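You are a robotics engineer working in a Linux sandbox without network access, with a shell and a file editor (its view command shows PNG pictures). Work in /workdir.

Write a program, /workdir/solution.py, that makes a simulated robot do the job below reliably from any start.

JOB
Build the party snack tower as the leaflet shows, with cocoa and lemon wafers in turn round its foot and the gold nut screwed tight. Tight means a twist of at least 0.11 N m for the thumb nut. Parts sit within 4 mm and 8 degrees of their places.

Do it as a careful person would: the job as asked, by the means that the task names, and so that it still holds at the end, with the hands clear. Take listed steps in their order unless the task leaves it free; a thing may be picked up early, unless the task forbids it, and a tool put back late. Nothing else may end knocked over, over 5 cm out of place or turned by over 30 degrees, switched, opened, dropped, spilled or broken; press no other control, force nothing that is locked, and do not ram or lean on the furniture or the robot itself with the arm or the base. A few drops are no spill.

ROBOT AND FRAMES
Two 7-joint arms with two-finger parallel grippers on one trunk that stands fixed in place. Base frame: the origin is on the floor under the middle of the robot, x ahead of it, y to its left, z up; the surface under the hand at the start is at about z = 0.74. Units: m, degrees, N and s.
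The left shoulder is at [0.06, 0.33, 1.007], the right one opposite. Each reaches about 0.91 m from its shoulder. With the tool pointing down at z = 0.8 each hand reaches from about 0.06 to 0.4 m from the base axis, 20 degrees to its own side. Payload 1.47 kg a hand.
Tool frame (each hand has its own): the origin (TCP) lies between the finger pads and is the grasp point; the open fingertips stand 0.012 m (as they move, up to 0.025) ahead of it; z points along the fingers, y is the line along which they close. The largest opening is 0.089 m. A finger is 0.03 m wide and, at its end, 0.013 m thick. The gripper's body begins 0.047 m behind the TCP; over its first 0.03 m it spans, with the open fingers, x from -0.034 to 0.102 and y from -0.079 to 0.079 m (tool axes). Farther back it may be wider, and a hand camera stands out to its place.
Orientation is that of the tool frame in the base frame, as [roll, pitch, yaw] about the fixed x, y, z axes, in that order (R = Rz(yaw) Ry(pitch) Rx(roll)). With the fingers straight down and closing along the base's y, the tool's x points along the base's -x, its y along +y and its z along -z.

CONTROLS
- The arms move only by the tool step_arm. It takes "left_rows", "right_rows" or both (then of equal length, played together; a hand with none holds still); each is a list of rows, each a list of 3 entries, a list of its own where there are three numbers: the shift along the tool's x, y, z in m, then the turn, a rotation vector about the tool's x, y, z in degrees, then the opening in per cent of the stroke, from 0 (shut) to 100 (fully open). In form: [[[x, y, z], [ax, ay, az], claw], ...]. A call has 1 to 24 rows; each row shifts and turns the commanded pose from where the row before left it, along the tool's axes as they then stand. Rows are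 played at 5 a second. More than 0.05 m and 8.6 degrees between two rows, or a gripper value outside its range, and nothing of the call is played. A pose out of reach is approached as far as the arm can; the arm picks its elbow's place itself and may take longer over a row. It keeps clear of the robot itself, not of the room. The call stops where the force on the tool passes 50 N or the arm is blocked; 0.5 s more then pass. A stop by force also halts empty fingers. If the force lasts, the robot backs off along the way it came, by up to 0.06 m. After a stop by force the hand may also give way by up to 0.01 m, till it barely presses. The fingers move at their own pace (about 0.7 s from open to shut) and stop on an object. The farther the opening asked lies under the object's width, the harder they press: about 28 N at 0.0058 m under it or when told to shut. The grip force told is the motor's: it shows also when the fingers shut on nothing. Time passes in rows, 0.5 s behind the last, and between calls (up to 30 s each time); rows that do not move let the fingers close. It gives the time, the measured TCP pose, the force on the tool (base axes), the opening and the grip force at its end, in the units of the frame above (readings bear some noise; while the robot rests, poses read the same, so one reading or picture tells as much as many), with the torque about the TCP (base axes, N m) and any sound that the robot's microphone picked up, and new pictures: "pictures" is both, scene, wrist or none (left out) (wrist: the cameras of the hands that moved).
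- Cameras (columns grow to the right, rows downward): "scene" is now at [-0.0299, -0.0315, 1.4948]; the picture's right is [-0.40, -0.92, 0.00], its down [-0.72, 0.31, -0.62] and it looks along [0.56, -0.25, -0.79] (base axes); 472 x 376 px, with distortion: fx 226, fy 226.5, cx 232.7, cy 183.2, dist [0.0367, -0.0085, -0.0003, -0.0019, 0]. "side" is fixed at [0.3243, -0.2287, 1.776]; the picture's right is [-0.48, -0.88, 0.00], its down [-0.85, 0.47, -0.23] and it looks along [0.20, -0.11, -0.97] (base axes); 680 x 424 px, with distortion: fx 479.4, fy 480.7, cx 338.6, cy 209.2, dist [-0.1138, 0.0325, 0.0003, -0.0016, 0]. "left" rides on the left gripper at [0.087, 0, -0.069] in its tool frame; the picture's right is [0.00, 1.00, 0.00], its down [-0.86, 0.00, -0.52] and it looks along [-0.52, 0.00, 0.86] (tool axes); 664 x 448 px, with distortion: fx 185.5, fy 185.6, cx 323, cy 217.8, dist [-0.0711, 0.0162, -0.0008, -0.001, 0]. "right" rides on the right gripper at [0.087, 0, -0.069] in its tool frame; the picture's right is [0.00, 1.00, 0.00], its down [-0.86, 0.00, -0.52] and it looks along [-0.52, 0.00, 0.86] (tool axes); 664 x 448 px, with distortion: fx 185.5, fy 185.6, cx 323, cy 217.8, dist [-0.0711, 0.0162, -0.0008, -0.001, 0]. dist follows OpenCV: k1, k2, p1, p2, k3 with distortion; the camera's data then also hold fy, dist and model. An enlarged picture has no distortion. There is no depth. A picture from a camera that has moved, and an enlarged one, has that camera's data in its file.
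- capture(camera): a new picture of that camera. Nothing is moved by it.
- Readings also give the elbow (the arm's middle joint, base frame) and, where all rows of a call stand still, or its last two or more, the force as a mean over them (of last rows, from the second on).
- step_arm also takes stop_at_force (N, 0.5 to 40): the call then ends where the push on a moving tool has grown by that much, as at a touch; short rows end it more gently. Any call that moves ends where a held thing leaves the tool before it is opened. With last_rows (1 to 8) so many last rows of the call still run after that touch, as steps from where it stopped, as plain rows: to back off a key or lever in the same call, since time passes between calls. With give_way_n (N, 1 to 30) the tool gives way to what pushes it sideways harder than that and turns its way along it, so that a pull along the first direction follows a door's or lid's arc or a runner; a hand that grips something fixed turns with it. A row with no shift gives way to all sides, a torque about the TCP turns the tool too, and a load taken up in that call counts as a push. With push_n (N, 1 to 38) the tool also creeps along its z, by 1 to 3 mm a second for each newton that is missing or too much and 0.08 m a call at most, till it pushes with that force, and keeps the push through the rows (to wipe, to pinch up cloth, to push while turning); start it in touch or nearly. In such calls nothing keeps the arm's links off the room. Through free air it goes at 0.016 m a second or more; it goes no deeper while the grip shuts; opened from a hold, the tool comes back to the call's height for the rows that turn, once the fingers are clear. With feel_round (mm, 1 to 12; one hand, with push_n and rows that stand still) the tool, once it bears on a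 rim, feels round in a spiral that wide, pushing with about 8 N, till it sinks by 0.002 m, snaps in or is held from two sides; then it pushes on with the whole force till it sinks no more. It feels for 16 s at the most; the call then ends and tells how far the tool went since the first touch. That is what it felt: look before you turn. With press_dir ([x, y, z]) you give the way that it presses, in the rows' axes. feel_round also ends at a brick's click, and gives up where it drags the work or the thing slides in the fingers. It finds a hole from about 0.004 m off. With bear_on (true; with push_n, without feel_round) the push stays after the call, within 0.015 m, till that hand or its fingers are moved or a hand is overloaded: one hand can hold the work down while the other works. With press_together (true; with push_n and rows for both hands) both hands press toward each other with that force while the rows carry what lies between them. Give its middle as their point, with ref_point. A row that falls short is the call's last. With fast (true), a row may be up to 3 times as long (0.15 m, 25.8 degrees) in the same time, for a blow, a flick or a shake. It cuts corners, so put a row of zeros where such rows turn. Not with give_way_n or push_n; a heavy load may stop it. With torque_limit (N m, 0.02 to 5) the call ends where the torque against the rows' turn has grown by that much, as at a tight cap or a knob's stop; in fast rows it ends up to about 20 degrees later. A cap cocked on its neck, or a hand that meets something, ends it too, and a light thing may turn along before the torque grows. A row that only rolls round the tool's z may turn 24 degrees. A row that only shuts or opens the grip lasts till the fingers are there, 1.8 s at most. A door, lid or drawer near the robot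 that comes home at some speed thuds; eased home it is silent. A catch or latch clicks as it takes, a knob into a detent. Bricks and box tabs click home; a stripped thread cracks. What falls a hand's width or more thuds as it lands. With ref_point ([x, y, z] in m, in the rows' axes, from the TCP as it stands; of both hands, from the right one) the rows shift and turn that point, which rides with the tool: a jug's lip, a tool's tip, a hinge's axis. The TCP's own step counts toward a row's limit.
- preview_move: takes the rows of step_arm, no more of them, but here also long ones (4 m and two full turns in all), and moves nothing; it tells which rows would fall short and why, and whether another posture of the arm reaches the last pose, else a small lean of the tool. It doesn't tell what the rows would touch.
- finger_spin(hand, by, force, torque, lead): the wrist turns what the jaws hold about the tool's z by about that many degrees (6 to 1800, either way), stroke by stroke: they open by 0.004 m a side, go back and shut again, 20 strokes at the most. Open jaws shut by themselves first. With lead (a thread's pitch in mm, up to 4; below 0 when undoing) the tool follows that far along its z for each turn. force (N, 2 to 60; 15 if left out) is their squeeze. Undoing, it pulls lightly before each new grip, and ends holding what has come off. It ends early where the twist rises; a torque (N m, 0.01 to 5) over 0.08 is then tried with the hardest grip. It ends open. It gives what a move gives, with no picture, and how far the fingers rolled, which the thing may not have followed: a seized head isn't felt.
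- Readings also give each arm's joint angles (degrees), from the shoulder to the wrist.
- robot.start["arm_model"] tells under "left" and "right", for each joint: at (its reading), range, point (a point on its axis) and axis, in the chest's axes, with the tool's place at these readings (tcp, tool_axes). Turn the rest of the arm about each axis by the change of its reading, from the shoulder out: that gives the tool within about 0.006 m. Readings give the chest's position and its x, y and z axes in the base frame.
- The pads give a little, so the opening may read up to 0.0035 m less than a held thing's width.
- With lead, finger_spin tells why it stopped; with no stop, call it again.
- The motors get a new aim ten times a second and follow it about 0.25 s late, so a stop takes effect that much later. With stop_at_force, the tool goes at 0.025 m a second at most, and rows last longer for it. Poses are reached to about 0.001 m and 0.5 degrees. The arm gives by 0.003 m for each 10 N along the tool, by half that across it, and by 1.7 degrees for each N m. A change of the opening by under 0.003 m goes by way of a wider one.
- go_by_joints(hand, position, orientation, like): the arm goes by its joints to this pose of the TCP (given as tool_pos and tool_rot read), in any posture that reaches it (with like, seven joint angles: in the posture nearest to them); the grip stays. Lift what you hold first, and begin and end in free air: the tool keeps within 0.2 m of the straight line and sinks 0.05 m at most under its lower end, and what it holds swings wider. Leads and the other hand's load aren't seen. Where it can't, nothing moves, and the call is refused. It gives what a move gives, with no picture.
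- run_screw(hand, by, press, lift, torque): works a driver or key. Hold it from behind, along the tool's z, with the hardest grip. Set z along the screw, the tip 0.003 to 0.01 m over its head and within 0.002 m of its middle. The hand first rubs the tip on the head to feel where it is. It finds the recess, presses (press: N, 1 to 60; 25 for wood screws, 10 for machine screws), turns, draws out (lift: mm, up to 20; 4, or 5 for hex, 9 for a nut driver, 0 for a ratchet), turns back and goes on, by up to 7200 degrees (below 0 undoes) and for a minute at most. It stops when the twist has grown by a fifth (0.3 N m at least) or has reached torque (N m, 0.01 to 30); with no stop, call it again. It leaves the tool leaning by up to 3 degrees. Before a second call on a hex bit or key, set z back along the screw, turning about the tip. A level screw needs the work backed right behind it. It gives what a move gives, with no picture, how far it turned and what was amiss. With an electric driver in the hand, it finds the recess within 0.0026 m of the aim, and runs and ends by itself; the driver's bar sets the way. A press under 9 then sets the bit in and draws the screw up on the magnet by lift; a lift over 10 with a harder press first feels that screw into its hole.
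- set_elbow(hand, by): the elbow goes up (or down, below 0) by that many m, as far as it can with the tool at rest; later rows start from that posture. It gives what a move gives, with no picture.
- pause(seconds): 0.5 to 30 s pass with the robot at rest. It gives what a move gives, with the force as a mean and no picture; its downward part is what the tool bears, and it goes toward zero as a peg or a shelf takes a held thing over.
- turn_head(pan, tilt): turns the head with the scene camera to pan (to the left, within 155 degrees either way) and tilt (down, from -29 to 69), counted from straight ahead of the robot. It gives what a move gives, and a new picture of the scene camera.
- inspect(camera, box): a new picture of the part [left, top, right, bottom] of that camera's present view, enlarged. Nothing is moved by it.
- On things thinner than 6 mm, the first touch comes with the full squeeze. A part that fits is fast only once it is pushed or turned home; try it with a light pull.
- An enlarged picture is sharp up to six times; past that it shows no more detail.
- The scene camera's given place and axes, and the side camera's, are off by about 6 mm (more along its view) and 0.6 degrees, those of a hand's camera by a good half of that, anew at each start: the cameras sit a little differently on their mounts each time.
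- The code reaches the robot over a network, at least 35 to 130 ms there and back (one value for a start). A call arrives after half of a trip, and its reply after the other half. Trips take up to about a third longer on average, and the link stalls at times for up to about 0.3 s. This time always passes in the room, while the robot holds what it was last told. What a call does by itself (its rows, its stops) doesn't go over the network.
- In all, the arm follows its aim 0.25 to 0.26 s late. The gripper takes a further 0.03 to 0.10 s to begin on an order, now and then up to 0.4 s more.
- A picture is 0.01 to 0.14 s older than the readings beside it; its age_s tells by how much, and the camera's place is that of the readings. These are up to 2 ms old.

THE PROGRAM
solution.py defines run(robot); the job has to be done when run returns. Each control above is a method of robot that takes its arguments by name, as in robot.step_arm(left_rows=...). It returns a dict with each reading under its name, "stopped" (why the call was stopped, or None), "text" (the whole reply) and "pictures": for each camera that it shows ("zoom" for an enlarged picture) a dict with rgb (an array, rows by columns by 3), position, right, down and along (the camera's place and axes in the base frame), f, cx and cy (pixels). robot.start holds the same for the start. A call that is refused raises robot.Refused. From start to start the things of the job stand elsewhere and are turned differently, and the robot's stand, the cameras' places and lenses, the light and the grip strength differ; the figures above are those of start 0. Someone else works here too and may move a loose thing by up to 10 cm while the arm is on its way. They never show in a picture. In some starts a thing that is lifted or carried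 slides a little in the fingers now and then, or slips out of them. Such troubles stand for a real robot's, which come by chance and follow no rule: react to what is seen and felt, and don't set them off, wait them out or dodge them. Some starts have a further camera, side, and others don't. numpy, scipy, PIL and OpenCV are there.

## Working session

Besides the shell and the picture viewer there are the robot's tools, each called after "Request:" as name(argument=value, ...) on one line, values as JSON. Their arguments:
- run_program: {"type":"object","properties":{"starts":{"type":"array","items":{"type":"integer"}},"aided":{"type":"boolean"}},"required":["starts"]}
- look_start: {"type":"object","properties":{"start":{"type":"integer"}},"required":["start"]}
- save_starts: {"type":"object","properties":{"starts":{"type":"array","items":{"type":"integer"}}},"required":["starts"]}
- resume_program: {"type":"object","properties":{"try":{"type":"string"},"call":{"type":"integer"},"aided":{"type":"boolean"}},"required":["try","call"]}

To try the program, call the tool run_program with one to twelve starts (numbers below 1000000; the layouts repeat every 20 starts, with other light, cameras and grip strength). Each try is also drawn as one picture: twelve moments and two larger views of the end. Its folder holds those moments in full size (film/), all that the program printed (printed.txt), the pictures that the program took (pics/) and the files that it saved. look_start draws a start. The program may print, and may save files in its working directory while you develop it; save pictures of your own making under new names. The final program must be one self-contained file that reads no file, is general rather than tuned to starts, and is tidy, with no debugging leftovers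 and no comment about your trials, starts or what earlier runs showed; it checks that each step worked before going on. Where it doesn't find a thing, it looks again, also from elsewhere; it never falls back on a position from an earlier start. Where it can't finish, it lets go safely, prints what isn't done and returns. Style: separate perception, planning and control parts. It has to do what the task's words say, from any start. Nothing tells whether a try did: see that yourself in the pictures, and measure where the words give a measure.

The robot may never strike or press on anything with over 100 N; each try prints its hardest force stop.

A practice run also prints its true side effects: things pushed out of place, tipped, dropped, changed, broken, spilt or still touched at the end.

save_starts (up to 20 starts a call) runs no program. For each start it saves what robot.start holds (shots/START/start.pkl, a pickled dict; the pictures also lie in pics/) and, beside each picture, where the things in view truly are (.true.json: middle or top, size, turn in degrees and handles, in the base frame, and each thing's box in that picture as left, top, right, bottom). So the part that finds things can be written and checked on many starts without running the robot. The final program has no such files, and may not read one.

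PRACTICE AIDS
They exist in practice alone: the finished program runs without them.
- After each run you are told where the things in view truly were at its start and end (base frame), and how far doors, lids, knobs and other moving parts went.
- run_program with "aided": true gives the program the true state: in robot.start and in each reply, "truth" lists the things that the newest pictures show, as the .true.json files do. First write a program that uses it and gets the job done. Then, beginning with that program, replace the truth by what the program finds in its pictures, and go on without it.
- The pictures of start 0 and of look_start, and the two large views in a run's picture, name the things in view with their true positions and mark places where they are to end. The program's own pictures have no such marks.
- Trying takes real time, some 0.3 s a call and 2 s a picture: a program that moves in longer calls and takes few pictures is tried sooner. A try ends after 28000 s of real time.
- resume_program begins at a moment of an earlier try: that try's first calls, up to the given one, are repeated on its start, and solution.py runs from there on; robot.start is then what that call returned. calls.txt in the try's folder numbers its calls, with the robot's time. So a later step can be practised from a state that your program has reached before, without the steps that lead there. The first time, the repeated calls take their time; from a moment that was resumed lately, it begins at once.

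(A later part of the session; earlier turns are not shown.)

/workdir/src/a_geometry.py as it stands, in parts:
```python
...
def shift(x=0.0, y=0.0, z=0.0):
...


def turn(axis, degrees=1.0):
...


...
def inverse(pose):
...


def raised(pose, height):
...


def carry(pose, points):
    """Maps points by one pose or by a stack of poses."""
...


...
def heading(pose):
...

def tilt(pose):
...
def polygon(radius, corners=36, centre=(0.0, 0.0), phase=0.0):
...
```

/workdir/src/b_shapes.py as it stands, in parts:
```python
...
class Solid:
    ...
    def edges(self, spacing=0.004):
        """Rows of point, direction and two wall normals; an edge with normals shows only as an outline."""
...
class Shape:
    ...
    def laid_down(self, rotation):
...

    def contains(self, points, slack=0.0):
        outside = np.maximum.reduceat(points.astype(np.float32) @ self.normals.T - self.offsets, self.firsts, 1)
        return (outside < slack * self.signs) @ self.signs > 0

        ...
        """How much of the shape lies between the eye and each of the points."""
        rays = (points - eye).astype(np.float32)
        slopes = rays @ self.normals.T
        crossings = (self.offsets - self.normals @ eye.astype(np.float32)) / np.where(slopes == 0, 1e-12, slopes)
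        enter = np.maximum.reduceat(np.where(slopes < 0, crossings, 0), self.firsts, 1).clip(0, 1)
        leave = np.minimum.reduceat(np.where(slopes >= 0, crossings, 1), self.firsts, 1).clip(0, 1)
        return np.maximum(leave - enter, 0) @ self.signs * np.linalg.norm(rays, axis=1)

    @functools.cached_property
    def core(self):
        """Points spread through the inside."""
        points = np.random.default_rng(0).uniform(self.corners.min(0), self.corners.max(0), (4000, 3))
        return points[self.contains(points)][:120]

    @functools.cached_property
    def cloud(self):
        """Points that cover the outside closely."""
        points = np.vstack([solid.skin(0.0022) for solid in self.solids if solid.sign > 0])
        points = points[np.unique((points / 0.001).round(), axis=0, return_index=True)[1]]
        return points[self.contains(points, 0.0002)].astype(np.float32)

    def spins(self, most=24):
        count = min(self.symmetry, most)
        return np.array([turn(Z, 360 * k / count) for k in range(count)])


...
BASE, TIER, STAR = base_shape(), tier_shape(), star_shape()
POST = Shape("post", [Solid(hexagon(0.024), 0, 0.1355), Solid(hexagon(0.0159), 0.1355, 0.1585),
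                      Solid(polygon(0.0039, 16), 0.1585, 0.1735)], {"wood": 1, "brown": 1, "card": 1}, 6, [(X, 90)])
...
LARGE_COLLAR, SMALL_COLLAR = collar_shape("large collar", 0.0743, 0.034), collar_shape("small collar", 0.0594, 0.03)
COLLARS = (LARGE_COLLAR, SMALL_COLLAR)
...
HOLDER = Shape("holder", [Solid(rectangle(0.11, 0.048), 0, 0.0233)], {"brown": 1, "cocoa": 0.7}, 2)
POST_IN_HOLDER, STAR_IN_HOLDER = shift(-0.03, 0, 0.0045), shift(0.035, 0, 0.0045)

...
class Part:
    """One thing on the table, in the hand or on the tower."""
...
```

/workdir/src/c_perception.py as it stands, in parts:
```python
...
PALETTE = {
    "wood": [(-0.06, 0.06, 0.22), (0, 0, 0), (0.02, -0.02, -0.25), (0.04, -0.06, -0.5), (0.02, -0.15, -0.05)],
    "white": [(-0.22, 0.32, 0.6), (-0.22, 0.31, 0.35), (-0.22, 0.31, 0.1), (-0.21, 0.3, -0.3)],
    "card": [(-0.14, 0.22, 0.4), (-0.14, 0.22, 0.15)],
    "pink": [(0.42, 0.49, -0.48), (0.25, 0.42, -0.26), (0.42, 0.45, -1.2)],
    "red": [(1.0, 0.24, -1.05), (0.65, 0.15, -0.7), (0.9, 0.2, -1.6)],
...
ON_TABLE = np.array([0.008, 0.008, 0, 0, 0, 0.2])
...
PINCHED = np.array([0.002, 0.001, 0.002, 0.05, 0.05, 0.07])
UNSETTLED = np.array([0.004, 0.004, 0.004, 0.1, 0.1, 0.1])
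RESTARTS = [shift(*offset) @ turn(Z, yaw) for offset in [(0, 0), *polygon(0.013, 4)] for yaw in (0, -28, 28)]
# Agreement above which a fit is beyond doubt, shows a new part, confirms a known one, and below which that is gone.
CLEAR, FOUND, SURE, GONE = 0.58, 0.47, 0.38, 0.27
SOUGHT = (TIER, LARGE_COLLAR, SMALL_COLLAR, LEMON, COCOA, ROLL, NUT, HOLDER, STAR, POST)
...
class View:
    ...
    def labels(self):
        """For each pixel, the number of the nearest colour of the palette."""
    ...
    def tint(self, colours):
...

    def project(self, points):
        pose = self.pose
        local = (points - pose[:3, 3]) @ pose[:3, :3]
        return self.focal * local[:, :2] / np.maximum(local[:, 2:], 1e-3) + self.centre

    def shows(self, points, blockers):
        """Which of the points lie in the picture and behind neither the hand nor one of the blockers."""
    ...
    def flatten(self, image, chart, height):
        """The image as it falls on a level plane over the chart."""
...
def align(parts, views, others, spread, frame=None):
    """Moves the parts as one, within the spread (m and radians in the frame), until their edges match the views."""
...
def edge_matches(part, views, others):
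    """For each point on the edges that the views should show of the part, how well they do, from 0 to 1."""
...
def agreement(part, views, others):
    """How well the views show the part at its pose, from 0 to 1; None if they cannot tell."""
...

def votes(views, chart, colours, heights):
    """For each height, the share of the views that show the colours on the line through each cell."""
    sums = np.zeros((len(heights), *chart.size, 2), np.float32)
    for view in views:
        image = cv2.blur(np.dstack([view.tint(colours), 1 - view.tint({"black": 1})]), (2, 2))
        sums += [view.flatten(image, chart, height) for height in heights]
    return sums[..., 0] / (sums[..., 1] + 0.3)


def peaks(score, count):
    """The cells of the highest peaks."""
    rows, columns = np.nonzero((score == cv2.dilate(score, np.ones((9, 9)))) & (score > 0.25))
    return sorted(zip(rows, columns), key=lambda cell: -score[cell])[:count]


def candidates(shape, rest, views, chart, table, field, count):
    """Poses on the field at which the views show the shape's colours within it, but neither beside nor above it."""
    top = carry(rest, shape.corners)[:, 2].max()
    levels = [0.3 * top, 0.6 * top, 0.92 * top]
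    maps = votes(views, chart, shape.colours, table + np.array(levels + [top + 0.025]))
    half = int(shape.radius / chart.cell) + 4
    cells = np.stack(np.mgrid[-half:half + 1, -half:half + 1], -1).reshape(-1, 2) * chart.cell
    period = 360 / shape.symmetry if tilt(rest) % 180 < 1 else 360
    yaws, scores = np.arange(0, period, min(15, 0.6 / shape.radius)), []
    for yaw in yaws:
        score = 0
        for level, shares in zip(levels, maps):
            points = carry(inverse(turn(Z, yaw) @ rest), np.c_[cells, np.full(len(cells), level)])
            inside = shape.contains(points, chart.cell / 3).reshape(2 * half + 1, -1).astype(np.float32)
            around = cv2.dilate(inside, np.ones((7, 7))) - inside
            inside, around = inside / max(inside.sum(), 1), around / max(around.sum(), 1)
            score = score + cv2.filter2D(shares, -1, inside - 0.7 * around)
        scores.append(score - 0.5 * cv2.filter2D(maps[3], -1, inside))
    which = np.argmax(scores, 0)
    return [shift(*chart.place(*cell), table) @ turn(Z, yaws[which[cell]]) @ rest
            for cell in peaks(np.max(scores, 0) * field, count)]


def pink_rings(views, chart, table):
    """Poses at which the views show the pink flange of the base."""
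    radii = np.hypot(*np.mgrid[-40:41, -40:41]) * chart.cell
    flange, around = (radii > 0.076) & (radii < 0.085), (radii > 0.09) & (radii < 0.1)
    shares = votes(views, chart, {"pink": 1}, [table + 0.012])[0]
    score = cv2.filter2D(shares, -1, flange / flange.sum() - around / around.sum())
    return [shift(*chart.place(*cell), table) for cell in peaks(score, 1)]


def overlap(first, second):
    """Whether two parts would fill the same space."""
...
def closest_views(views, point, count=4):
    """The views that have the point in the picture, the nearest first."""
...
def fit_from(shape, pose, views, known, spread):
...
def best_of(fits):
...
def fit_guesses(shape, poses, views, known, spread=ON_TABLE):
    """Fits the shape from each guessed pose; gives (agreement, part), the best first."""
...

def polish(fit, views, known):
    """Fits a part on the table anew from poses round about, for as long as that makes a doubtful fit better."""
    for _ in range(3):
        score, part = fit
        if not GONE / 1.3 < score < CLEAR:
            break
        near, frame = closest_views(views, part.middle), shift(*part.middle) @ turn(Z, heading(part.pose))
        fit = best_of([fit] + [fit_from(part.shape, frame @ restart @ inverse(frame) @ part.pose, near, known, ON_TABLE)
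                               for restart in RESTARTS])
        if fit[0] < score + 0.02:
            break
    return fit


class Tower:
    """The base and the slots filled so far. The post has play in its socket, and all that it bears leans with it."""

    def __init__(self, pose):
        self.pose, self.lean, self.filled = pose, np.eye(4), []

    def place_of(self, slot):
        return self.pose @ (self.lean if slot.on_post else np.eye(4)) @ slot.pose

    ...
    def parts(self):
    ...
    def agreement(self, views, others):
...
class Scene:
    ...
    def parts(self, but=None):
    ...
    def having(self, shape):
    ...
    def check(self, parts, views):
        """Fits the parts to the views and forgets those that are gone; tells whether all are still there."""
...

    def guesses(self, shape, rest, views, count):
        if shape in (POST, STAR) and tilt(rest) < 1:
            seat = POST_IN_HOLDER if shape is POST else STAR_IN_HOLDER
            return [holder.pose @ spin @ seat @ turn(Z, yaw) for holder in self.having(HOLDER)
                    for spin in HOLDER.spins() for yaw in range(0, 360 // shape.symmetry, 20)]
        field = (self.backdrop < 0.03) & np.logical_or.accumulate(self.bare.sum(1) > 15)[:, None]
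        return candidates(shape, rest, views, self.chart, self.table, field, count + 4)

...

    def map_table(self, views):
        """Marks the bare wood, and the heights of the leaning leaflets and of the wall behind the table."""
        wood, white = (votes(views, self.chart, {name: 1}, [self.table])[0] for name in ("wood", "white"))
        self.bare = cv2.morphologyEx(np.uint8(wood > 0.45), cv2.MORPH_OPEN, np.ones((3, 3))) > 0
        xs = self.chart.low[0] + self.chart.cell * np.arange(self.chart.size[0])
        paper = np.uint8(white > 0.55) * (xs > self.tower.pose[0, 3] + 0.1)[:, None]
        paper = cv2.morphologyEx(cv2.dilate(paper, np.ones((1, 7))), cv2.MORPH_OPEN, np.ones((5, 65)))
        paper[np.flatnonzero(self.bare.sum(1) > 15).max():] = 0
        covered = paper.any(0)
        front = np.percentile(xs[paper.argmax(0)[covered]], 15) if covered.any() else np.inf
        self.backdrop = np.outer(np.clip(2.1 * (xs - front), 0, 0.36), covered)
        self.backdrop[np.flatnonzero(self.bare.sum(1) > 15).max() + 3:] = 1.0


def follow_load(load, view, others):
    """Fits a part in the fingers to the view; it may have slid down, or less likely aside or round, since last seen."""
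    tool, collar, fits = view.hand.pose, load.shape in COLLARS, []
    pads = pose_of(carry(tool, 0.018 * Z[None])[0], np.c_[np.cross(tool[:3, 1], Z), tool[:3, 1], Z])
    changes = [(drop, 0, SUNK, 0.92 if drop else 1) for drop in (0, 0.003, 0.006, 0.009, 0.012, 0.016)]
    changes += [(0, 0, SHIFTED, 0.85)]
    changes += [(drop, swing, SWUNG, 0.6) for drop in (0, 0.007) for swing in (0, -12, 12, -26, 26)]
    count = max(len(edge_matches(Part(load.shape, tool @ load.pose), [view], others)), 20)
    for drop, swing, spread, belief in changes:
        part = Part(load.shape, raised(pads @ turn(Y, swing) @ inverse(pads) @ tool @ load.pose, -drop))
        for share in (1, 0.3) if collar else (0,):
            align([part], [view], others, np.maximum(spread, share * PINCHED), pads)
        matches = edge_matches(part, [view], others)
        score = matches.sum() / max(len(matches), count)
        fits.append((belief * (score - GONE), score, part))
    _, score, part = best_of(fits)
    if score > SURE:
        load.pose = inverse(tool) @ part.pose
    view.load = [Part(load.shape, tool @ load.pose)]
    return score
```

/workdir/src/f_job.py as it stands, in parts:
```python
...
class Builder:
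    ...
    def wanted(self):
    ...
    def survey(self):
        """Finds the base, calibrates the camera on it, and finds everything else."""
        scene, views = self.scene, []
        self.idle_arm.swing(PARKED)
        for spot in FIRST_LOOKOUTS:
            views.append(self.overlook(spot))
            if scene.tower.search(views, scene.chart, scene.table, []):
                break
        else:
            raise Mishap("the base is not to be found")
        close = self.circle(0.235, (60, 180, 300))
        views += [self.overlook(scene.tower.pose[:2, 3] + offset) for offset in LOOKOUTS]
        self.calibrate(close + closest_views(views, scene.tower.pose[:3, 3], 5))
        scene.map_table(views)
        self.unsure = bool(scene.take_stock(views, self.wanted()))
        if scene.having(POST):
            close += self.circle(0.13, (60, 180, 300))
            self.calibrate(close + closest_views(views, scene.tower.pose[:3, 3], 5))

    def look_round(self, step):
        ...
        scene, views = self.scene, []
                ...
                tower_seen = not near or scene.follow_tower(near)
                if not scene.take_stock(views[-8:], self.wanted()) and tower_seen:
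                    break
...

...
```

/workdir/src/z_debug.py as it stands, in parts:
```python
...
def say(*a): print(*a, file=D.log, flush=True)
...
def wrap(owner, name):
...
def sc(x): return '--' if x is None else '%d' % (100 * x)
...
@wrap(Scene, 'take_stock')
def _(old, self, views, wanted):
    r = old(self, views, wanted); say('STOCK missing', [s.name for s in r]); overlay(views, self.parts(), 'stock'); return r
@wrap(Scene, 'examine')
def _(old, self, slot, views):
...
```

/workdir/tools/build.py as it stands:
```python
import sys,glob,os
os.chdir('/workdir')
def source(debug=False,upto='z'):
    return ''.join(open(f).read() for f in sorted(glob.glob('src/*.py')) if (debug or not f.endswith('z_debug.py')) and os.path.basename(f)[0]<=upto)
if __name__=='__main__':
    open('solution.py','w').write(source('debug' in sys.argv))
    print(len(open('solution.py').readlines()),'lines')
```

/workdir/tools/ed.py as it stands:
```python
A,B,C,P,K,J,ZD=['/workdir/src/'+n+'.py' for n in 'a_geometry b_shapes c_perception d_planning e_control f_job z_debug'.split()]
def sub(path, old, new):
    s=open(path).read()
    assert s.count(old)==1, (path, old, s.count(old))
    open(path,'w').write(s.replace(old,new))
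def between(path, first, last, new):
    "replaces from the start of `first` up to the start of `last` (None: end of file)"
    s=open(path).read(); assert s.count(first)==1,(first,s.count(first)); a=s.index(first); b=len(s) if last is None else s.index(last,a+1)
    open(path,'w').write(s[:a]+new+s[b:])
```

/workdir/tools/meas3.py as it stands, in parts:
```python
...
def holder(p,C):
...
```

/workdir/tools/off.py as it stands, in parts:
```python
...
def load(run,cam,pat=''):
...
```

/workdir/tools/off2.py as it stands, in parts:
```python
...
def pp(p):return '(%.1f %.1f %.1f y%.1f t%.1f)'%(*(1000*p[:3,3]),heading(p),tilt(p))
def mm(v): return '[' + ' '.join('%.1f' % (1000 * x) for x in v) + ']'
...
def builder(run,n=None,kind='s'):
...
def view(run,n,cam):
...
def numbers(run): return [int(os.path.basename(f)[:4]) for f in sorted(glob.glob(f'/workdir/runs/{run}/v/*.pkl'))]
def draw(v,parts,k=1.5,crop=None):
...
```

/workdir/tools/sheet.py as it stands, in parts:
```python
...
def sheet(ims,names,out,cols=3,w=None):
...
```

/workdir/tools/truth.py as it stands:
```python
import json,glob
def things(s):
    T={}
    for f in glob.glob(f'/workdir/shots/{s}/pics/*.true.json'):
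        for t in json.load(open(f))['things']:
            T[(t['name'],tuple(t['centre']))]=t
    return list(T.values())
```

View /workdir/view/a.png

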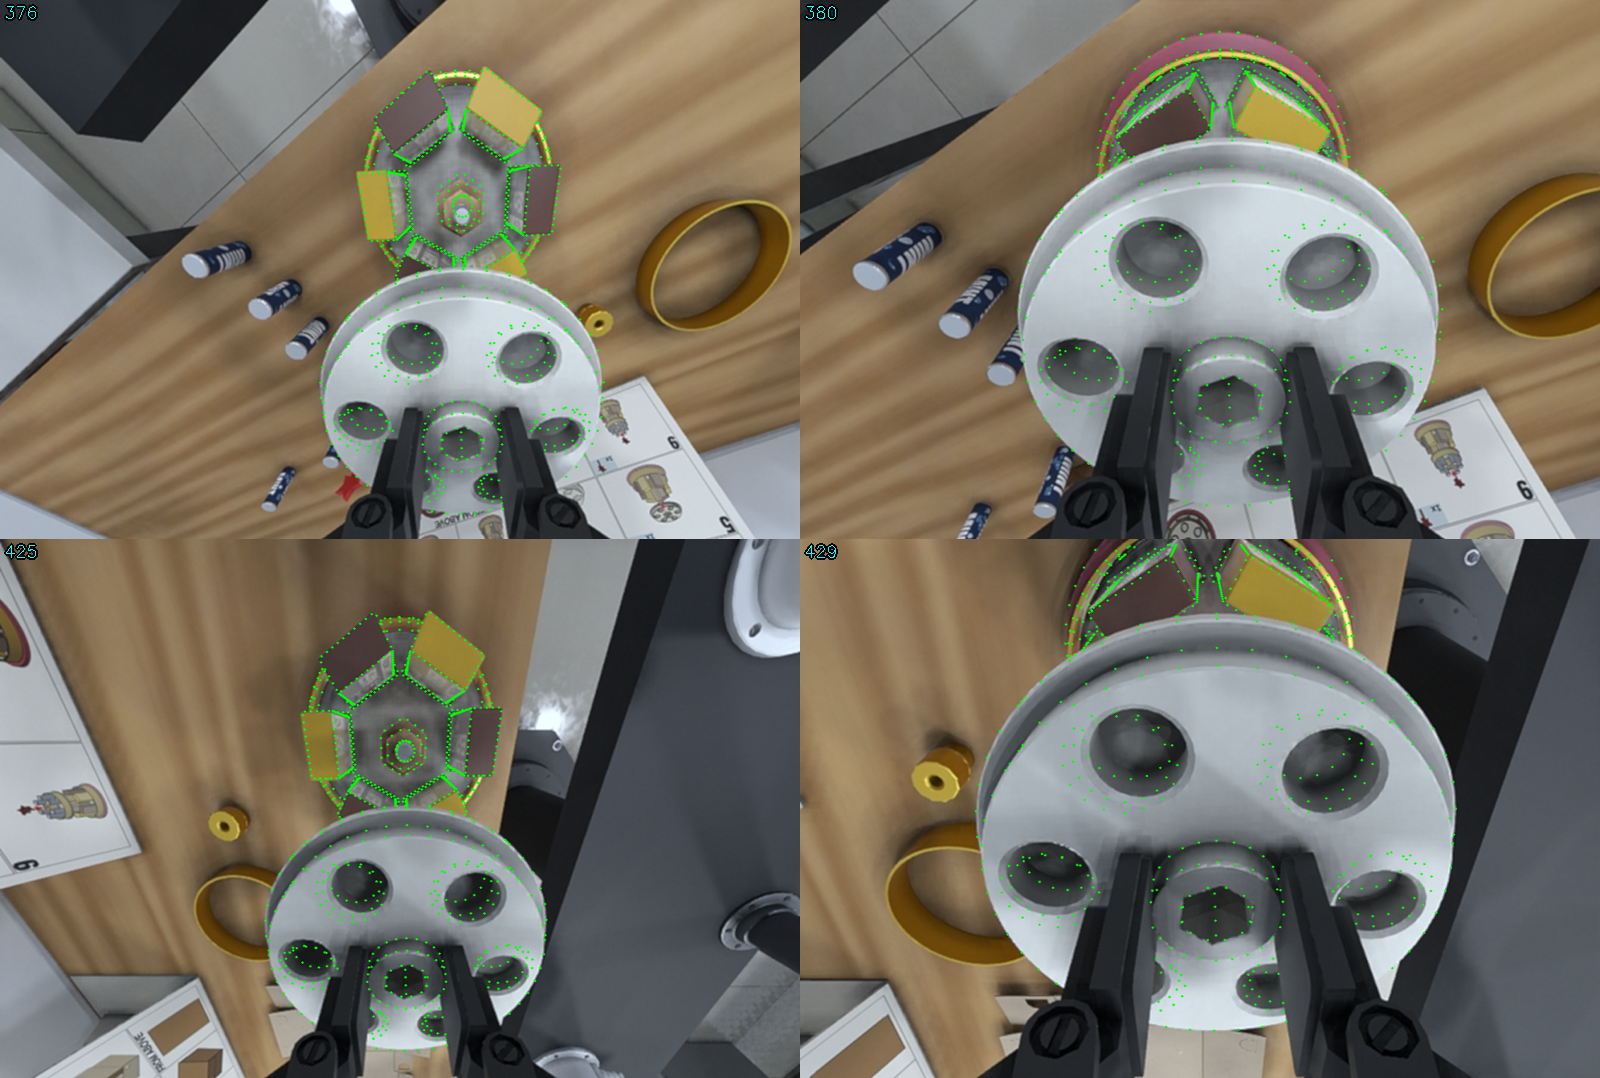

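```bash
cd /workdir/tools; export OMP_NUM_THREADS=1; cp -r ../src ../dev/src_023; cat > t32.py <<'E'
from off2 import *
ims=[];names=[]
for run,first,p in (('023_start22',60,(0.698,-0.481,0.752)),('023_start23',60,(0.571,-0.38,0.82)),('023_start24',84,(0.651,-0.371,0.752))):
    ns=[n for n in numbers(run) if n>=first][:2];b=builder(run,ns[0],'v')
    for n in ns[:1]:
        v=view(run,n,b.arm.camera)
        g=v.colours[...,2]
        sharp=np.abs(cv2.GaussianBlur(g,(0,0),0.7)-cv2.GaussianBlur(g,(0,0),1.6))
        wooden=cv2.erode(v.tint({'wood':1,'brown':1,'card':1}),np.ones((5,5)))
        noise=np.median(sharp[wooden>0]);print(noise,np.percentile(sharp[wooden>0],[90,99]))
        s=np.clip((sharp-3*noise)/0.008,0,1)*wooden
        s=cv2.morphologyEx(cv2.blur(s,(3,3)),cv2.MORPH_CLOSE,np.ones((13,13)))
        ims+=[v.rgb,np.uint8(np.dstack([s]*3)*255)];names+=[run,'']
sheet(ims,names,'/workdir/view/a.png',2,560)
E
python3 t32.py
```

```text
0.0034074783 [0.01114225 0.06213102]
0.0032913685 [0.01017728 0.05102365]
0.0032081604 [0.01026106 0.05296828]
```

View /workdir/view/a.png

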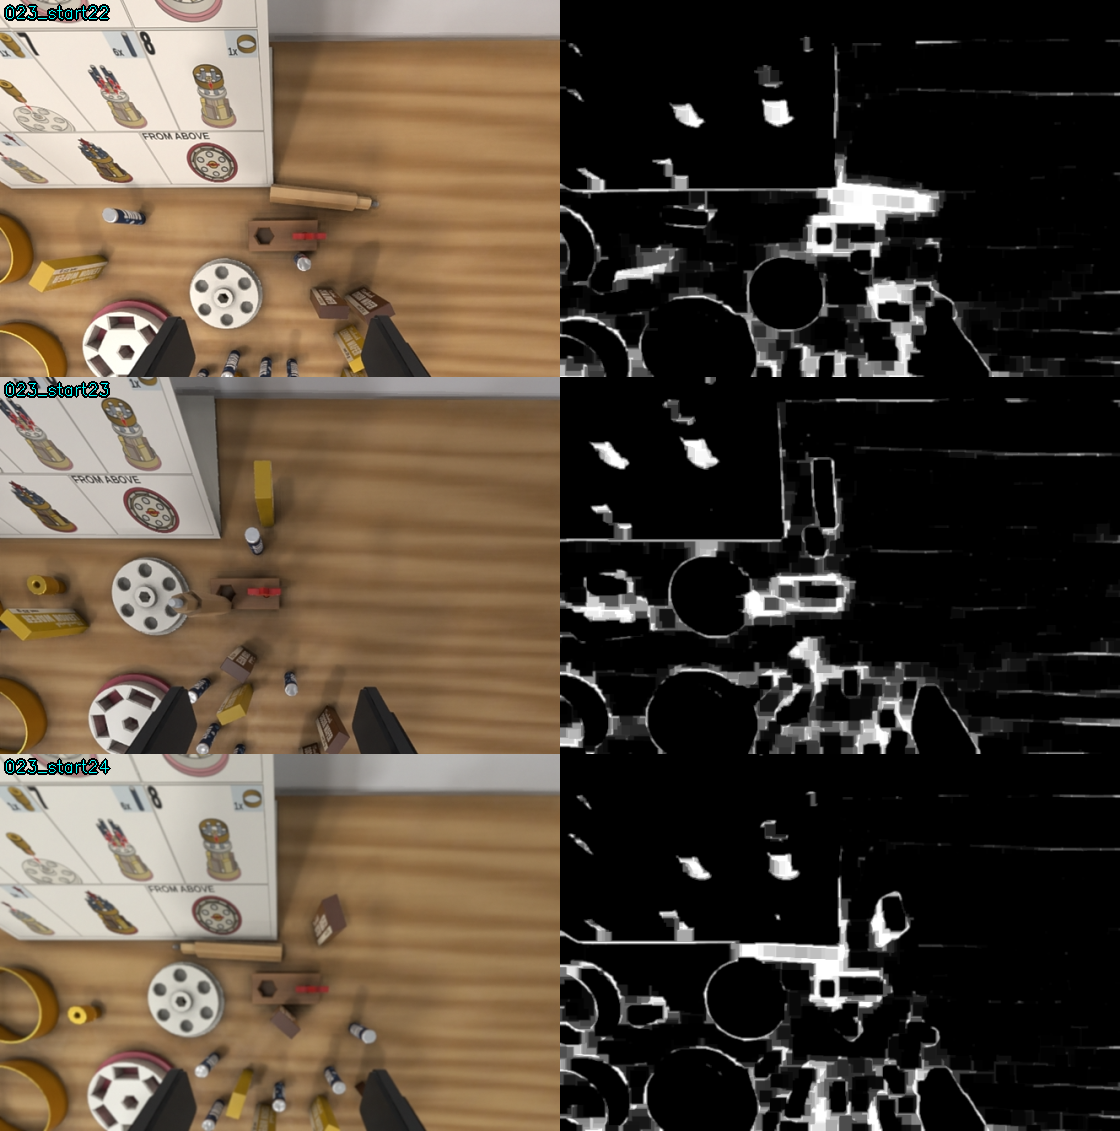

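```bash
cd /workdir/tools; export OMP_NUM_THREADS=1; python3 - <<'E'
from ed import *
# ---- shapes
sub(B,'''    def contains(self, points, slack=0.0):''','''    @functools.cached_property
    def tumbles(self):
        """The different ways to lean on something low, or to lie on top of it."""
        poses = [self.laid_down(turn(axis, angle) @ rest)
                 for rest in self.rests for axis in (X, Y) for angle in (-38, -14, 14, 38)]
        poses += [raised(rest, 0.021) for rest in self.rests]
        heights = np.percentile(carry(np.array(poses), self.corners)[..., 2], (0, 25, 50, 75, 100), axis=1).T
        return [pose for index, pose in enumerate(poses)
                if (np.abs(heights[:index] - heights[index]).max(1) > 0.003).all()]

    def contains(self, points, slack=0.0):''')
# ---- perception
sub(C,'''UNSETTLED = np.array([0.004, 0.004, 0.004, 0.1, 0.1, 0.1])
''','''TWISTED = np.array([0.001, 0.001, 0.001, 0.01, 0.01, 0.2])
UNSETTLED = np.array([0.004, 0.004, 0.004, 0.1, 0.1, 0.1])
PROPPED = np.array([0.007, 0.007, 0.005, 0.2, 0.2, 0.2])
# Parts that the fingers do not square up, and how they may sit in them.
WOBBLES = {LARGE_COLLAR: PINCHED, SMALL_COLLAR: PINCHED, TIER: TWISTED}
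''')
sub(C,'''    def project(self, points):''','''    def likeness(self, shape, known):
        """For each pixel, how much it looks like the shape while none of the known parts accounts for it.

        The post has the table's colour; it is told by its sharp edges.
        """
        covered = np.zeros(self.labels.shape, np.float32)
        for part in known:
            pixels = self.project(carry(part.pose, part.shape.cloud))
            columns, rows = pixels[((pixels > 0) & (pixels < self.size)).all(1)].astype(int).T
            covered[rows, columns] = 1
        if shape is not POST:
            return self.tint(shape.colours) * (1 - cv2.dilate(covered, np.ones((3, 3))))
        wooden = cv2.erode(self.tint(shape.colours) * (1 - covered), np.ones((7, 7)))
        fine, coarse = (cv2.GaussianBlur(self.colours[..., 2], (0, 0), blur) for blur in (0.7, 1.6))
        sharpness = np.abs(fine - coarse)
        seams = np.clip((sharpness - 3 * np.median(sharpness)) / 0.008, 0, 1) * wooden
        return cv2.morphologyEx(cv2.blur(seams, (3, 3)), cv2.MORPH_CLOSE, np.ones((13, 13)))

    def project(self, points):''')
between(C,'def votes(','def peaks(','''def votes(views, images, chart, heights):
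    """For each height, the mean of what the views' images hold on the lines of sight through each cell."""
    sums = np.zeros((len(heights), *chart.size, 2), np.float32)
    for view, image in zip(views, images):
        image = cv2.blur(np.dstack([image, 1 - view.tint({"black": 1})]), (2, 2))
        sums += [view.flatten(image, chart, height) for height in heights]
    return sums[..., 0] / (sums[..., 1] + 0.3)


def colour_votes(views, colour, chart, height):
    return votes(views, [view.tint({colour: 1}) for view in views], chart, [height])[0]


''')
between(C,'def candidates(','    half = int(','''def candidates(shape, rest, views, likenesses, chart, table, field, count):
    """Poses on the field at which the views look like the shape within it, but neither beside nor above it."""
    heights = carry(rest, shape.corners)[:, 2]
    levels = heights.min() + np.ptp(heights) * np.array([0.3, 0.6, 0.92])
    maps = votes(views, likenesses, chart, table + np.r_[levels, heights.max() + 0.025])
''')
sub(C,'''    shares = votes(views, chart, {"pink": 1}, [table + 0.012])[0]
''','''    shares = colour_votes(views, "pink", chart, table + 0.012)
''')
sub(C,'''        wood, white = (votes(views, self.chart, {name: 1}, [self.table])[0] for name in ("wood", "white"))
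''','''        wood, white = (colour_votes(views, colour, self.chart, self.table) for colour in ("wood", "white"))
''')
between(C,'def polish(','class Tower:','''def polish(fit, views, known, spread=ON_TABLE):
    """Fits a part anew from poses round about, and end for end, for as long as that makes a doubtful fit better."""
    for _ in range(3):
        score, part = fit
        if not GONE / 1.3 < score < CLEAR:
            break
        near, frame = closest_views(views, part.middle), shift(*part.middle) @ turn(Z, heading(part.pose))
        poses = [frame @ restart @ inverse(frame) @ part.pose for restart in RESTARTS]
        fit = best_of([fit] + [fit_from(part.shape, pose, near, known, spread) for pose in poses])
        if fit[0] < score + 0.02:
            break
    return fit


def distinct(fits):
    """The fits from the best down, without those that a better one overlaps."""
    kept = []
    for score, part in sorted(fits, key=lambda fit: -fit[0]):
        if not any(overlap(part, other) for _, other in kept):
            kept.append((score, part))
    return kept


''')
sub(C,'''RESTARTS = [shift(*offset) @ turn(Z, yaw) for offset in [(0, 0), *polygon(0.013, 4)] for yaw in (0, -28, 28)]''',
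'''RESTARTS = [shift(*offset) @ turn(Z, yaw) for offset in [(0, 0), *polygon(0.013, 4)] for yaw in (0, -28, 28, 180)]''')
between(C,'    def guesses(','    def map_table(','''    def in_holder(self, shape):
        """The poses in which the shape may stand in the holder."""
        if shape not in SEATS_IN_HOLDER:
            return []
        return [holder.pose @ spin @ SEATS_IN_HOLDER[shape] @ turn(Z, yaw) for holder in self.having(HOLDER)
                for spin in HOLDER.spins() for yaw in range(0, 360 // shape.symmetry, 20)]

    def seek(self, shape, count, views, fallen):
        """New parts of the shape: standing, or if they may have fallen and are not clearly so, lying or propped up."""
        known, fits = self.parts(), []
        likenesses = [view.likeness(shape, known) for view in views]
        field = (self.backdrop < 0.04) & np.logical_or.accumulate(self.bare.sum(1) > 15)[:, None]
        stages = [(shape.rests[:shape not in SEATS_IN_HOLDER], self.in_holder(shape), ON_TABLE, 1.0)]
        if fallen:
            stages += [(shape.rests[shape not in SEATS_IN_HOLDER:], [], ON_TABLE, 1.0), (shape.tumbles, [], PROPPED, 0.92)]
        for rests, poses, spread, belief in stages:
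            for rest in rests:
                poses += candidates(shape, rest, views, likenesses, self.chart, self.table, field, count + 3)
            for fit in fit_guesses(shape, poses, views, known, spread)[:count + 2]:
                score, part = polish(fit, views, known, spread)
                if belief * score > FOUND and not any(overlap(part, other) for other in known):
                    fits = distinct(fits + [(belief * score, part)])[:count]
            if sum(score > CLEAR for score, _ in fits) == count:
                break
        return [part for _, part in fits]

    def take_stock(self, views, wanted, fallen=False):
        """Checks the known parts and seeks the missing ones of the wanted shapes; tells whether all are known."""
        self.check(list(self.loose), views)
        for shape in SOUGHT:
            lacking = wanted.count(shape) - len(self.having(shape))
            if lacking > 0:
                self.loose += self.seek(shape, lacking, views, fallen)
        return all(len(self.having(shape)) >= wanted.count(shape) for shape in SOUGHT)

''')
sub(B,'''POST_IN_HOLDER, STAR_IN_HOLDER = shift(-0.03, 0, 0.0045), shift(0.035, 0, 0.0045)''','''SEATS_IN_HOLDER = {POST: shift(-0.03, 0, 0.0045), STAR: shift(0.035, 0, 0.0045)}''')
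sub(C,'''    tool, collar, fits = view.hand.pose, load.shape in COLLARS, []''','''    tool, fits = view.hand.pose, []''')
sub(C,'''        for share in (1, 0.3) if collar else (0,):
            align([part], [view], others, np.maximum(spread, share * PINCHED), pads)''','''        for share in (1, 0.3) if load.shape in WOBBLES else (0,):
            align([part], [view], others, np.maximum(spread, share * WOBBLES.get(load.shape, 0)), pads)''')
sub(J,'''        self.unsure = bool(scene.take_stock(views, self.wanted()))''','''        self.unsure = not scene.take_stock(views, self.wanted())''')
sub(J,'''                if not scene.take_stock(views[-8:], self.wanted()) and tower_seen:''','''                if scene.take_stock(views[-8:], self.wanted(), fallen=True) and tower_seen:''')
sub(ZD,'''def _(old, self, views, wanted):
    r = old(self, views, wanted); say('STOCK missing', [s.name for s in r]);''','''def _(old, self, views, wanted, fallen=False):
    t = time.process_time(); r = old(self, views, wanted, fallen); say('STOCK missing', [s.name for s in SOUGHT if len(self.having(s)) < wanted.count(s)], '%.0fs' % (time.process_time() - t));''')
sub(ZD,'''@wrap(Scene, 'examine')''','''@wrap(Scene, 'seek')
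def _(old, self, shape, count, views, fallen):
    r = old(self, shape, count, views, fallen)
    if fallen: say('FOUND', shape.name, *[pp(p.pose) + sc(agreement(p, closest_views(views, p.middle), self.parts())) for p in r])
    return r
@wrap(Scene, 'examine')''')
E
cat > t33.py <<'E'
from off2 import *
import off2
# t33.py RUN:STATE:COUNT[:SHAPE] : re-run take_stock on the views after a state
ims=[];names=[]
print({s.name:len(s.tumbles) for s in SOUGHT})
_fg=off2.fit_guesses
def fg(shape,poses,*a,**k):
    t=time.process_time();f=_fg(shape,poses,*a,**k);print('   ',shape.name,len(poses),[int(100*x) for x,_ in f[:6]],pp(f[0][1].pose) if f else '','%.0fs'%(time.process_time()-t));return f
off2.fit_guesses=fg
for arg in sys.argv[1:]:
    run,n,count=arg.split(':')[:3];n=int(n);b=builder(run,n)
    vs=[view(run,k,b.arm.camera) for k in [k for k in numbers(run) if k>n][:int(count)]]
    if len(arg.split(':'))>3: b.scene.loose=[p for p in b.scene.loose if p.shape.name!=arg.split(':')[3]]
    before=list(b.scene.loose);t=time.process_time();ok=b.scene.take_stock(vs,b.wanted(),True)
    print(arg,ok,'%.0fs'%(time.process_time()-t))
    for p in b.scene.loose:
        if p not in before:
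            near=closest_views(vs,p.middle);print('  NEW',p.shape.name,pp(p.pose),mm(p.middle),agreement(p,near,b.scene.parts()))
            ims.append(draw(near[0],[p],k=2,crop=(p.middle,110)));names.append(arg[4:])
if ims: sheet(ims,names,'/workdir/view/a.png',3,440)
E
python3 t33.py 023_start22:56:2 023_start22:56:4 023_start23:56:2 023_start23:56:4 023_start24:80:2
```

```text
{'upper tier': 3, 'large collar': 3, 'small collar': 3, 'lemon wafer': 14, 'cocoa wafer': 14, 'mint roll': 7, 'nut': 10, 'holder': 5, 'star': 10, 'post': 9}
    post 6 [27, 27, 25] (639.9 -388.1 743.0 y-93.1 t0.0) 0s
    post 8 [67, 52, 49, 19, 18, 18] (692.8 -530.1 749.9 y173.7 t90.0) 0s
023_start22:56:2 True 17s
  NEW post (707.5 -395.2 749.9 y-6.2 t90.0) [698.1 -481.4 749.9] 0.7881670957691427
    post 6 [22, 22, 19] (640.0 -387.9 743.0 y-95.2 t0.0) 0s
    post 8 [67, 51, 30, 27, 21, 21] (692.8 -530.2 749.9 y173.7 t90.0) 1s
023_start22:56:4 True 14s
  NEW post (707.7 -395.4 749.9 y-6.3 t90.0) [698.2 -481.6 749.9] 0.790791974592412
    post 6 [30, 29, 29] (596.6 -387.7 744.0 y-96.3 t0.0) 0s
    post 8 [48, 29, 22, 21, 21, 17] (545.0 139.0 751.3 y-89.9 t90.0) 0s
    post 36 [52, 44, 43, 42, 42, 40] (572.0 -382.5 757.1 y-11.4 t1.8) 1s
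023_start23:56:2 True 56s
  NEW post (563.4 95.4 858.9 y171.9 t132.2) [563.2 159.7 800.6] 0.689062119199814
    post 6 [30, 30, 26] (590.6 -385.2 744.0 y-64.1 t0.0) 0s
    post 8 [43, 28, 27, 27, 22, 22] (545.0 139.1 751.3 y-89.7 t90.0) 0s
    post 36 [48, 47, 43, 37, 36, 34] (403.3 134.1 754.4 y89.6 t92.1) 2s
023_start23:56:4 True 70s
  NEW post (563.4 95.4 858.9 y171.9 t132.2) [563.2 159.7 800.6] 0.689062119199814
    post 6 [28, 27, 25] (591.3 -435.8 744.2 y-53.2 t0.0) 0s
    post 8 [48, 48, 45, 30, 22, 19] (655.4 -299.6 751.7 y-2.9 t90.0) 1s
023_start24:80:2 True 21s
  NEW post (647.4 -457.5 751.7 y177.1 t90.0) [651.8 -370.8 751.7] 0.6907108043654032
```

```bash
cd /workdir/tools; export OMP_NUM_THREADS=1; cat > t34.py <<'E'
from off2 import *
run='023_start23';b=builder(run,56);vs=[view(run,k,b.arm.camera) for k in [k for k in numbers(run) if k>56][:4]]
p=Part(POST,shift(0.5634,0.0954,0.8589)@turn(Z,0));
P=b.scene.seek(POST,1,vs[:2],True)[0];print(pp(P.pose))
ims=[draw(v,[P],k=1) for v in vs[:2]]
s=b.scene;m=np.dstack([s.bare*200,(s.backdrop>0)*120,(s.backdrop>0.04)*200]).astype(np.uint8)[::-1,::-1]
ims.append(m);sheet(ims,['a','b','bare'],'/workdir/view/a.png',3,520)
E
python3 t34.py
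```

```text
(563.4 95.4 858.9 y171.9 t132.2)
```

View /workdir/view/a.png

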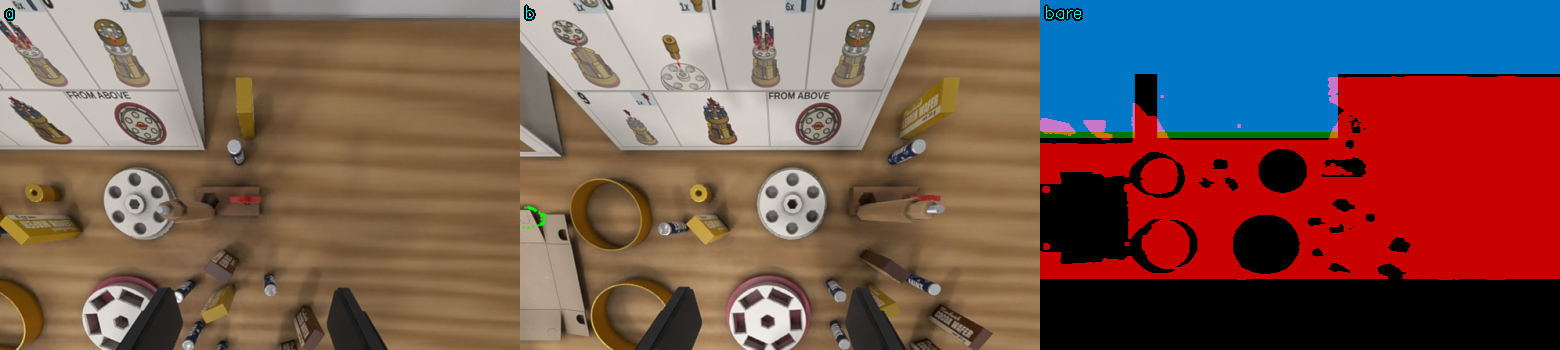

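```bash
cd /workdir/tools; export OMP_NUM_THREADS=1; python3 - <<'E'
from ed import *
sub(C,'for yaw in (0, -28, 28, 180)]','for yaw in (0, -28, 28)]')
between(C,'def polish(','def distinct(','''def polish(fit, views, known, spread=ON_TABLE):
    """Fits a part anew from poses round about, for as long as that makes a doubtful fit better.

    A post's long sides match even where its ends do not, so it is always in doubt, and is also tried end for end.
    """
    shape = fit[1].shape
    flips = [np.eye(4)] + [shift(*2 * shape.middle) @ turn(X, 180)] * (shape is POST and tilt(fit[1].pose) > 45)
    for _ in range(3):
        score, part = fit
        if score < GONE / 1.3 or score > CLEAR and len(flips) == 1:
            break
        near, frame = closest_views(views, part.middle), shift(*part.middle) @ turn(Z, heading(part.pose))
        poses = [frame @ restart @ inverse(frame) @ part.pose @ flip for restart in RESTARTS for flip in flips]
        fit = best_of([fit] + [fit_from(shape, pose, near, known, spread) for pose in poses])
        if fit[0] < score + 0.02:
            break
    return fit


''')
between(C,'    def seek(','    def take_stock(','''    def plausible(self, part, views):
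        """Whether a new part is well in sight and has room where it seems to be."""
        near, known = closest_views(views, part.middle), self.parts()
        return (len(near) > 1 and len(edge_matches(part, near, known)) > 60
                and not any(overlap(part, other) for other in known))

    def seek(self, shape, count, views, fallen):
        """New parts of the shape: standing, or if they may have fallen and are not clearly so, lying or propped up."""
        known, fits, seats = self.parts(), [], self.in_holder(shape)
        likenesses = [view.likeness(shape, known) for view in views]
        field = (self.backdrop < 0.04) & np.logical_or.accumulate(self.bare.sum(1) > 15)[:, None]
        standing = 0 if seats else 1
        stages = [(shape.rests[:standing], seats, ON_TABLE, 1.0), (shape.rests[standing:], [], ON_TABLE, 1.0),
                  (shape.tumbles, [], PROPPED, 0.92)]
        for rests, poses, spread, belief in stages if fallen else stages[:1]:
            for rest in rests:
                poses += candidates(shape, rest, views, likenesses, self.chart, self.table, field, count + 3)
            guesses = [fit for fit in fit_guesses(shape, poses, views, known, spread) if self.plausible(fit[1], views)]
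            for guess in distinct(guesses)[:count + 2]:
                score, part = polish(guess, views, known, spread)
                if belief * score > FOUND and self.plausible(part, views):
                    fits = distinct(fits + [(belief * score, part)])[:count]
                if sum(score > CLEAR for score, _ in fits) == count:
                    return [part for _, part in fits]
        return [part for _, part in fits]

''')
E
python3 t33.py 023_start22:56:2 023_start23:56:2 023_start23:56:4 023_start24:80:2 | grep -v '^{'
```

```text
    post 6 [27, 27, 25] (639.9 -388.1 743.0 y-93.1 t0.0) 0sTraceback (most recent call last):
  File "/workdir/tools/t33.py", line 14, in <module>
    before=list(b.scene.loose);t=time.process_time();ok=b.scene.take_stock(vs,b.wanted(),True)
                                                        ~~~~~~~~~~~~~~~~~~^^^^^^^^^^^^^^^^^^^^
  File "<string>", line 915, in take_stock
  File "<string>", line 902, in seek
  File "<string>", line 744, in polish
TypeError: can't multiply sequence by non-int of type 'numpy.bool'
```

```bash
cd /workdir/tools; export OMP_NUM_THREADS=1; python3 - <<'E'
from ed import *
sub(C,'''    flips = [np.eye(4)] + [shift(*2 * shape.middle) @ turn(X, 180)] * (shape is POST and tilt(fit[1].pose) > 45)
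''','''    lying_post = shape is POST and tilt(fit[1].pose) > 45
    flips = [np.eye(4), shift(*2 * shape.middle) @ turn(X, 180)] if lying_post else [np.eye(4)]
''')
sub(C,'if score < GONE / 1.3 or score > CLEAR and len(flips) == 1:','if score < GONE / 1.3 or (score > CLEAR and not lying_post):')
sub(C,'''    A post's long sides match even where its ends do not, so it is always in doubt, and is also tried end for end.''','''    A lying post's sides match even where its ends do not, so it is always in doubt, and is also tried end for end.''')
sub(C,'''        for rests, poses, spread, belief in stages if fallen else stages[:1]:
            for rest in rests:
                poses += candidates(shape, rest, views, likenesses, self.chart, self.table, field, count + 3)
''','''        for rests, places, spread, belief in stages if fallen else stages[:1]:
            poses = places + [pose for rest in rests for pose in
                              candidates(shape, rest, views, likenesses, self.chart, self.table, field, count + 4)]
''')
E
python3 t33.py 023_start22:56:2 023_start23:56:2 023_start23:56:4 023_start24:80:2 | grep -v '^{'; cat t7.py | head -40
```

```text
    post 6 [27, 27, 25] (639.9 -388.1 743.0 y-93.1 t0.0) 0s
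    post 10 [67, 52, 49, 26, 19, 18] (692.8 -530.1 749.9 y173.7 t90.0) 1s
023_start22:56:2 True 11s
  NEW post (692.8 -530.1 749.9 y173.7 t90.0) [702.2 -443.9 749.9] 0.672408270509049
    post 6 [30, 29, 29] (596.6 -387.7 744.0 y-96.3 t0.0) 0s
    post 10 [48, 29, 26, 22, 21, 21] (545.0 139.0 751.3 y-89.9 t90.0) 1s
    post 45 [52, 44, 43, 42, 42, 41] (572.0 -382.5 757.1 y-11.4 t1.8) 2s
023_start23:56:2 True 66s
  NEW post (572.0 -382.5 757.1 y-11.4 t1.8) [571.9 -379.7 843.8] 0.5291167306906481
    post 6 [30, 30, 26] (590.6 -385.2 744.0 y-64.1 t0.0) 0s
    post 10 [43, 28, 27, 27, 22, 22] (545.0 139.1 751.3 y-89.7 t90.0) 1s
    post 45 [48, 47, 43, 38, 37, 36] (403.3 134.1 754.4 y89.6 t92.1) 3s
023_start23:56:4 True 74s
  NEW post (386.7 138.3 751.3 y-89.9 t90.0) [473.5 138.5 751.3] 0.4743992267809519
    post 6 [28, 27, 25] (591.3 -435.8 744.2 y-53.2 t0.0) 0s
    post 10 [48, 48, 45, 36, 30, 22] (655.4 -299.6 751.7 y-2.9 t90.0) 1s
023_start24:80:2 True 17s
  NEW post (647.4 -457.5 751.7 y-2.9 t90.0) [651.7 -370.9 751.7] 0.689127620663761
from off2 import *
# run:n -> picture with the load (refitted) and the tower drawn
ims=[];names=[]
for a in sys.argv[2:]:
    run,n=a.split(':');n=int(n)
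    b=builder(run,n,'v');v=view(run,n,b.arm.camera);L=b.arm.load
    if L: s=follow_load(L,v,b.scene.parts());print(s)
    ims.append(draw(v,[] if L else [Part(LARGE_COLLAR,b.scene.tower.place_of(b.steps[2][0]))] if 'c' in sys.argv[1] else b.scene.parts(),1.5));names.append(f'{run} {n}')
sheet(ims,names,'/workdir/view/a.png',3,600)
```

```bash
cd /workdir/tools; export OMP_NUM_THREADS=1; cat > t34.py <<'E'
from off2 import *
import collections
names=list(PALETTE)
def hist(vs,pts,others=[]):
    c=collections.Counter()
    for v in vs:
        x,y=v.project(pts[v.shows(pts,others)]).round().astype(int).T;c.update(v.labels[y,x].tolist())
    n=sum(c.values());return ' '.join('%s%d'%(names[k],100*x/n) for k,x in c.most_common(3))
for run in sorted(os.path.basename(r) for r in glob.glob('/workdir/runs/02[23]*'))+['018_start0','018_start9','017_start6','021_start15']:
    b=builder(run);ns=numbers(run)[:12];vs=[view(run,k,b.arm.camera) for k in ns]
    P=b.scene.having(POST)
    if not P: continue
    P=P[0];c=b.scene.tower.pose[:3,3]
    card=np.array([[x,y,b.scene.table] for x in np.arange(0.0,0.1,0.01)+c[0] for y in np.arange(0.41,0.5,0.01)+c[1]])
    print(run,'post:',hist(closest_views(vs,P.middle),carry(P.pose,POST.core)),'%.2f'%agreement(P,closest_views(vs,P.middle),b.scene.parts()),'| card:',hist(vs,card))
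for run,n,pose in (('023_start22',56,shift(.7075,-.3952,.7499)@turn(Z,-6.2)@turn(X,90)),('023_start24',80,shift(.6474,-.4575,.7517)@turn(Z,177.1)@turn(X,90))):
    b=builder(run,n);vs=[view(run,k,b.arm.camera) for k in [k for k in numbers(run) if k>n][:2]];print(run,hist(vs,carry(pose,POST.core)))
E
python3 t34.py
```

```text
022_start11 post: wood88 brown5 white4 0.55 | card: card99 white0
022_start12 post: wood81 brown6 white6 0.61 | card: card99 white0
022_start26 post: wood85 brown5 white5 0.63 | card: card100
022_start29 post: wood81 brown7 white5 0.62 | card: card100
023_start21 post: wood86 brown5 white4 0.60 | card: card99 white0
023_start22 post: wood82 white5 brown5 0.59 | card: card99 white0
023_start23 post: wood92 brown4 white2 0.61 | card: card100
018_start0 post: wood83 brown8 white4 0.66 | card: card99 white0
018_start9 post: wood80 brown8 white6 0.61 | card: card99 black0
017_start6 post: wood84 white6 brown4 0.67 | card: card99 black0 white0
023_start22 wood95 red2 card1
023_start24 wood96 white1 card0
```

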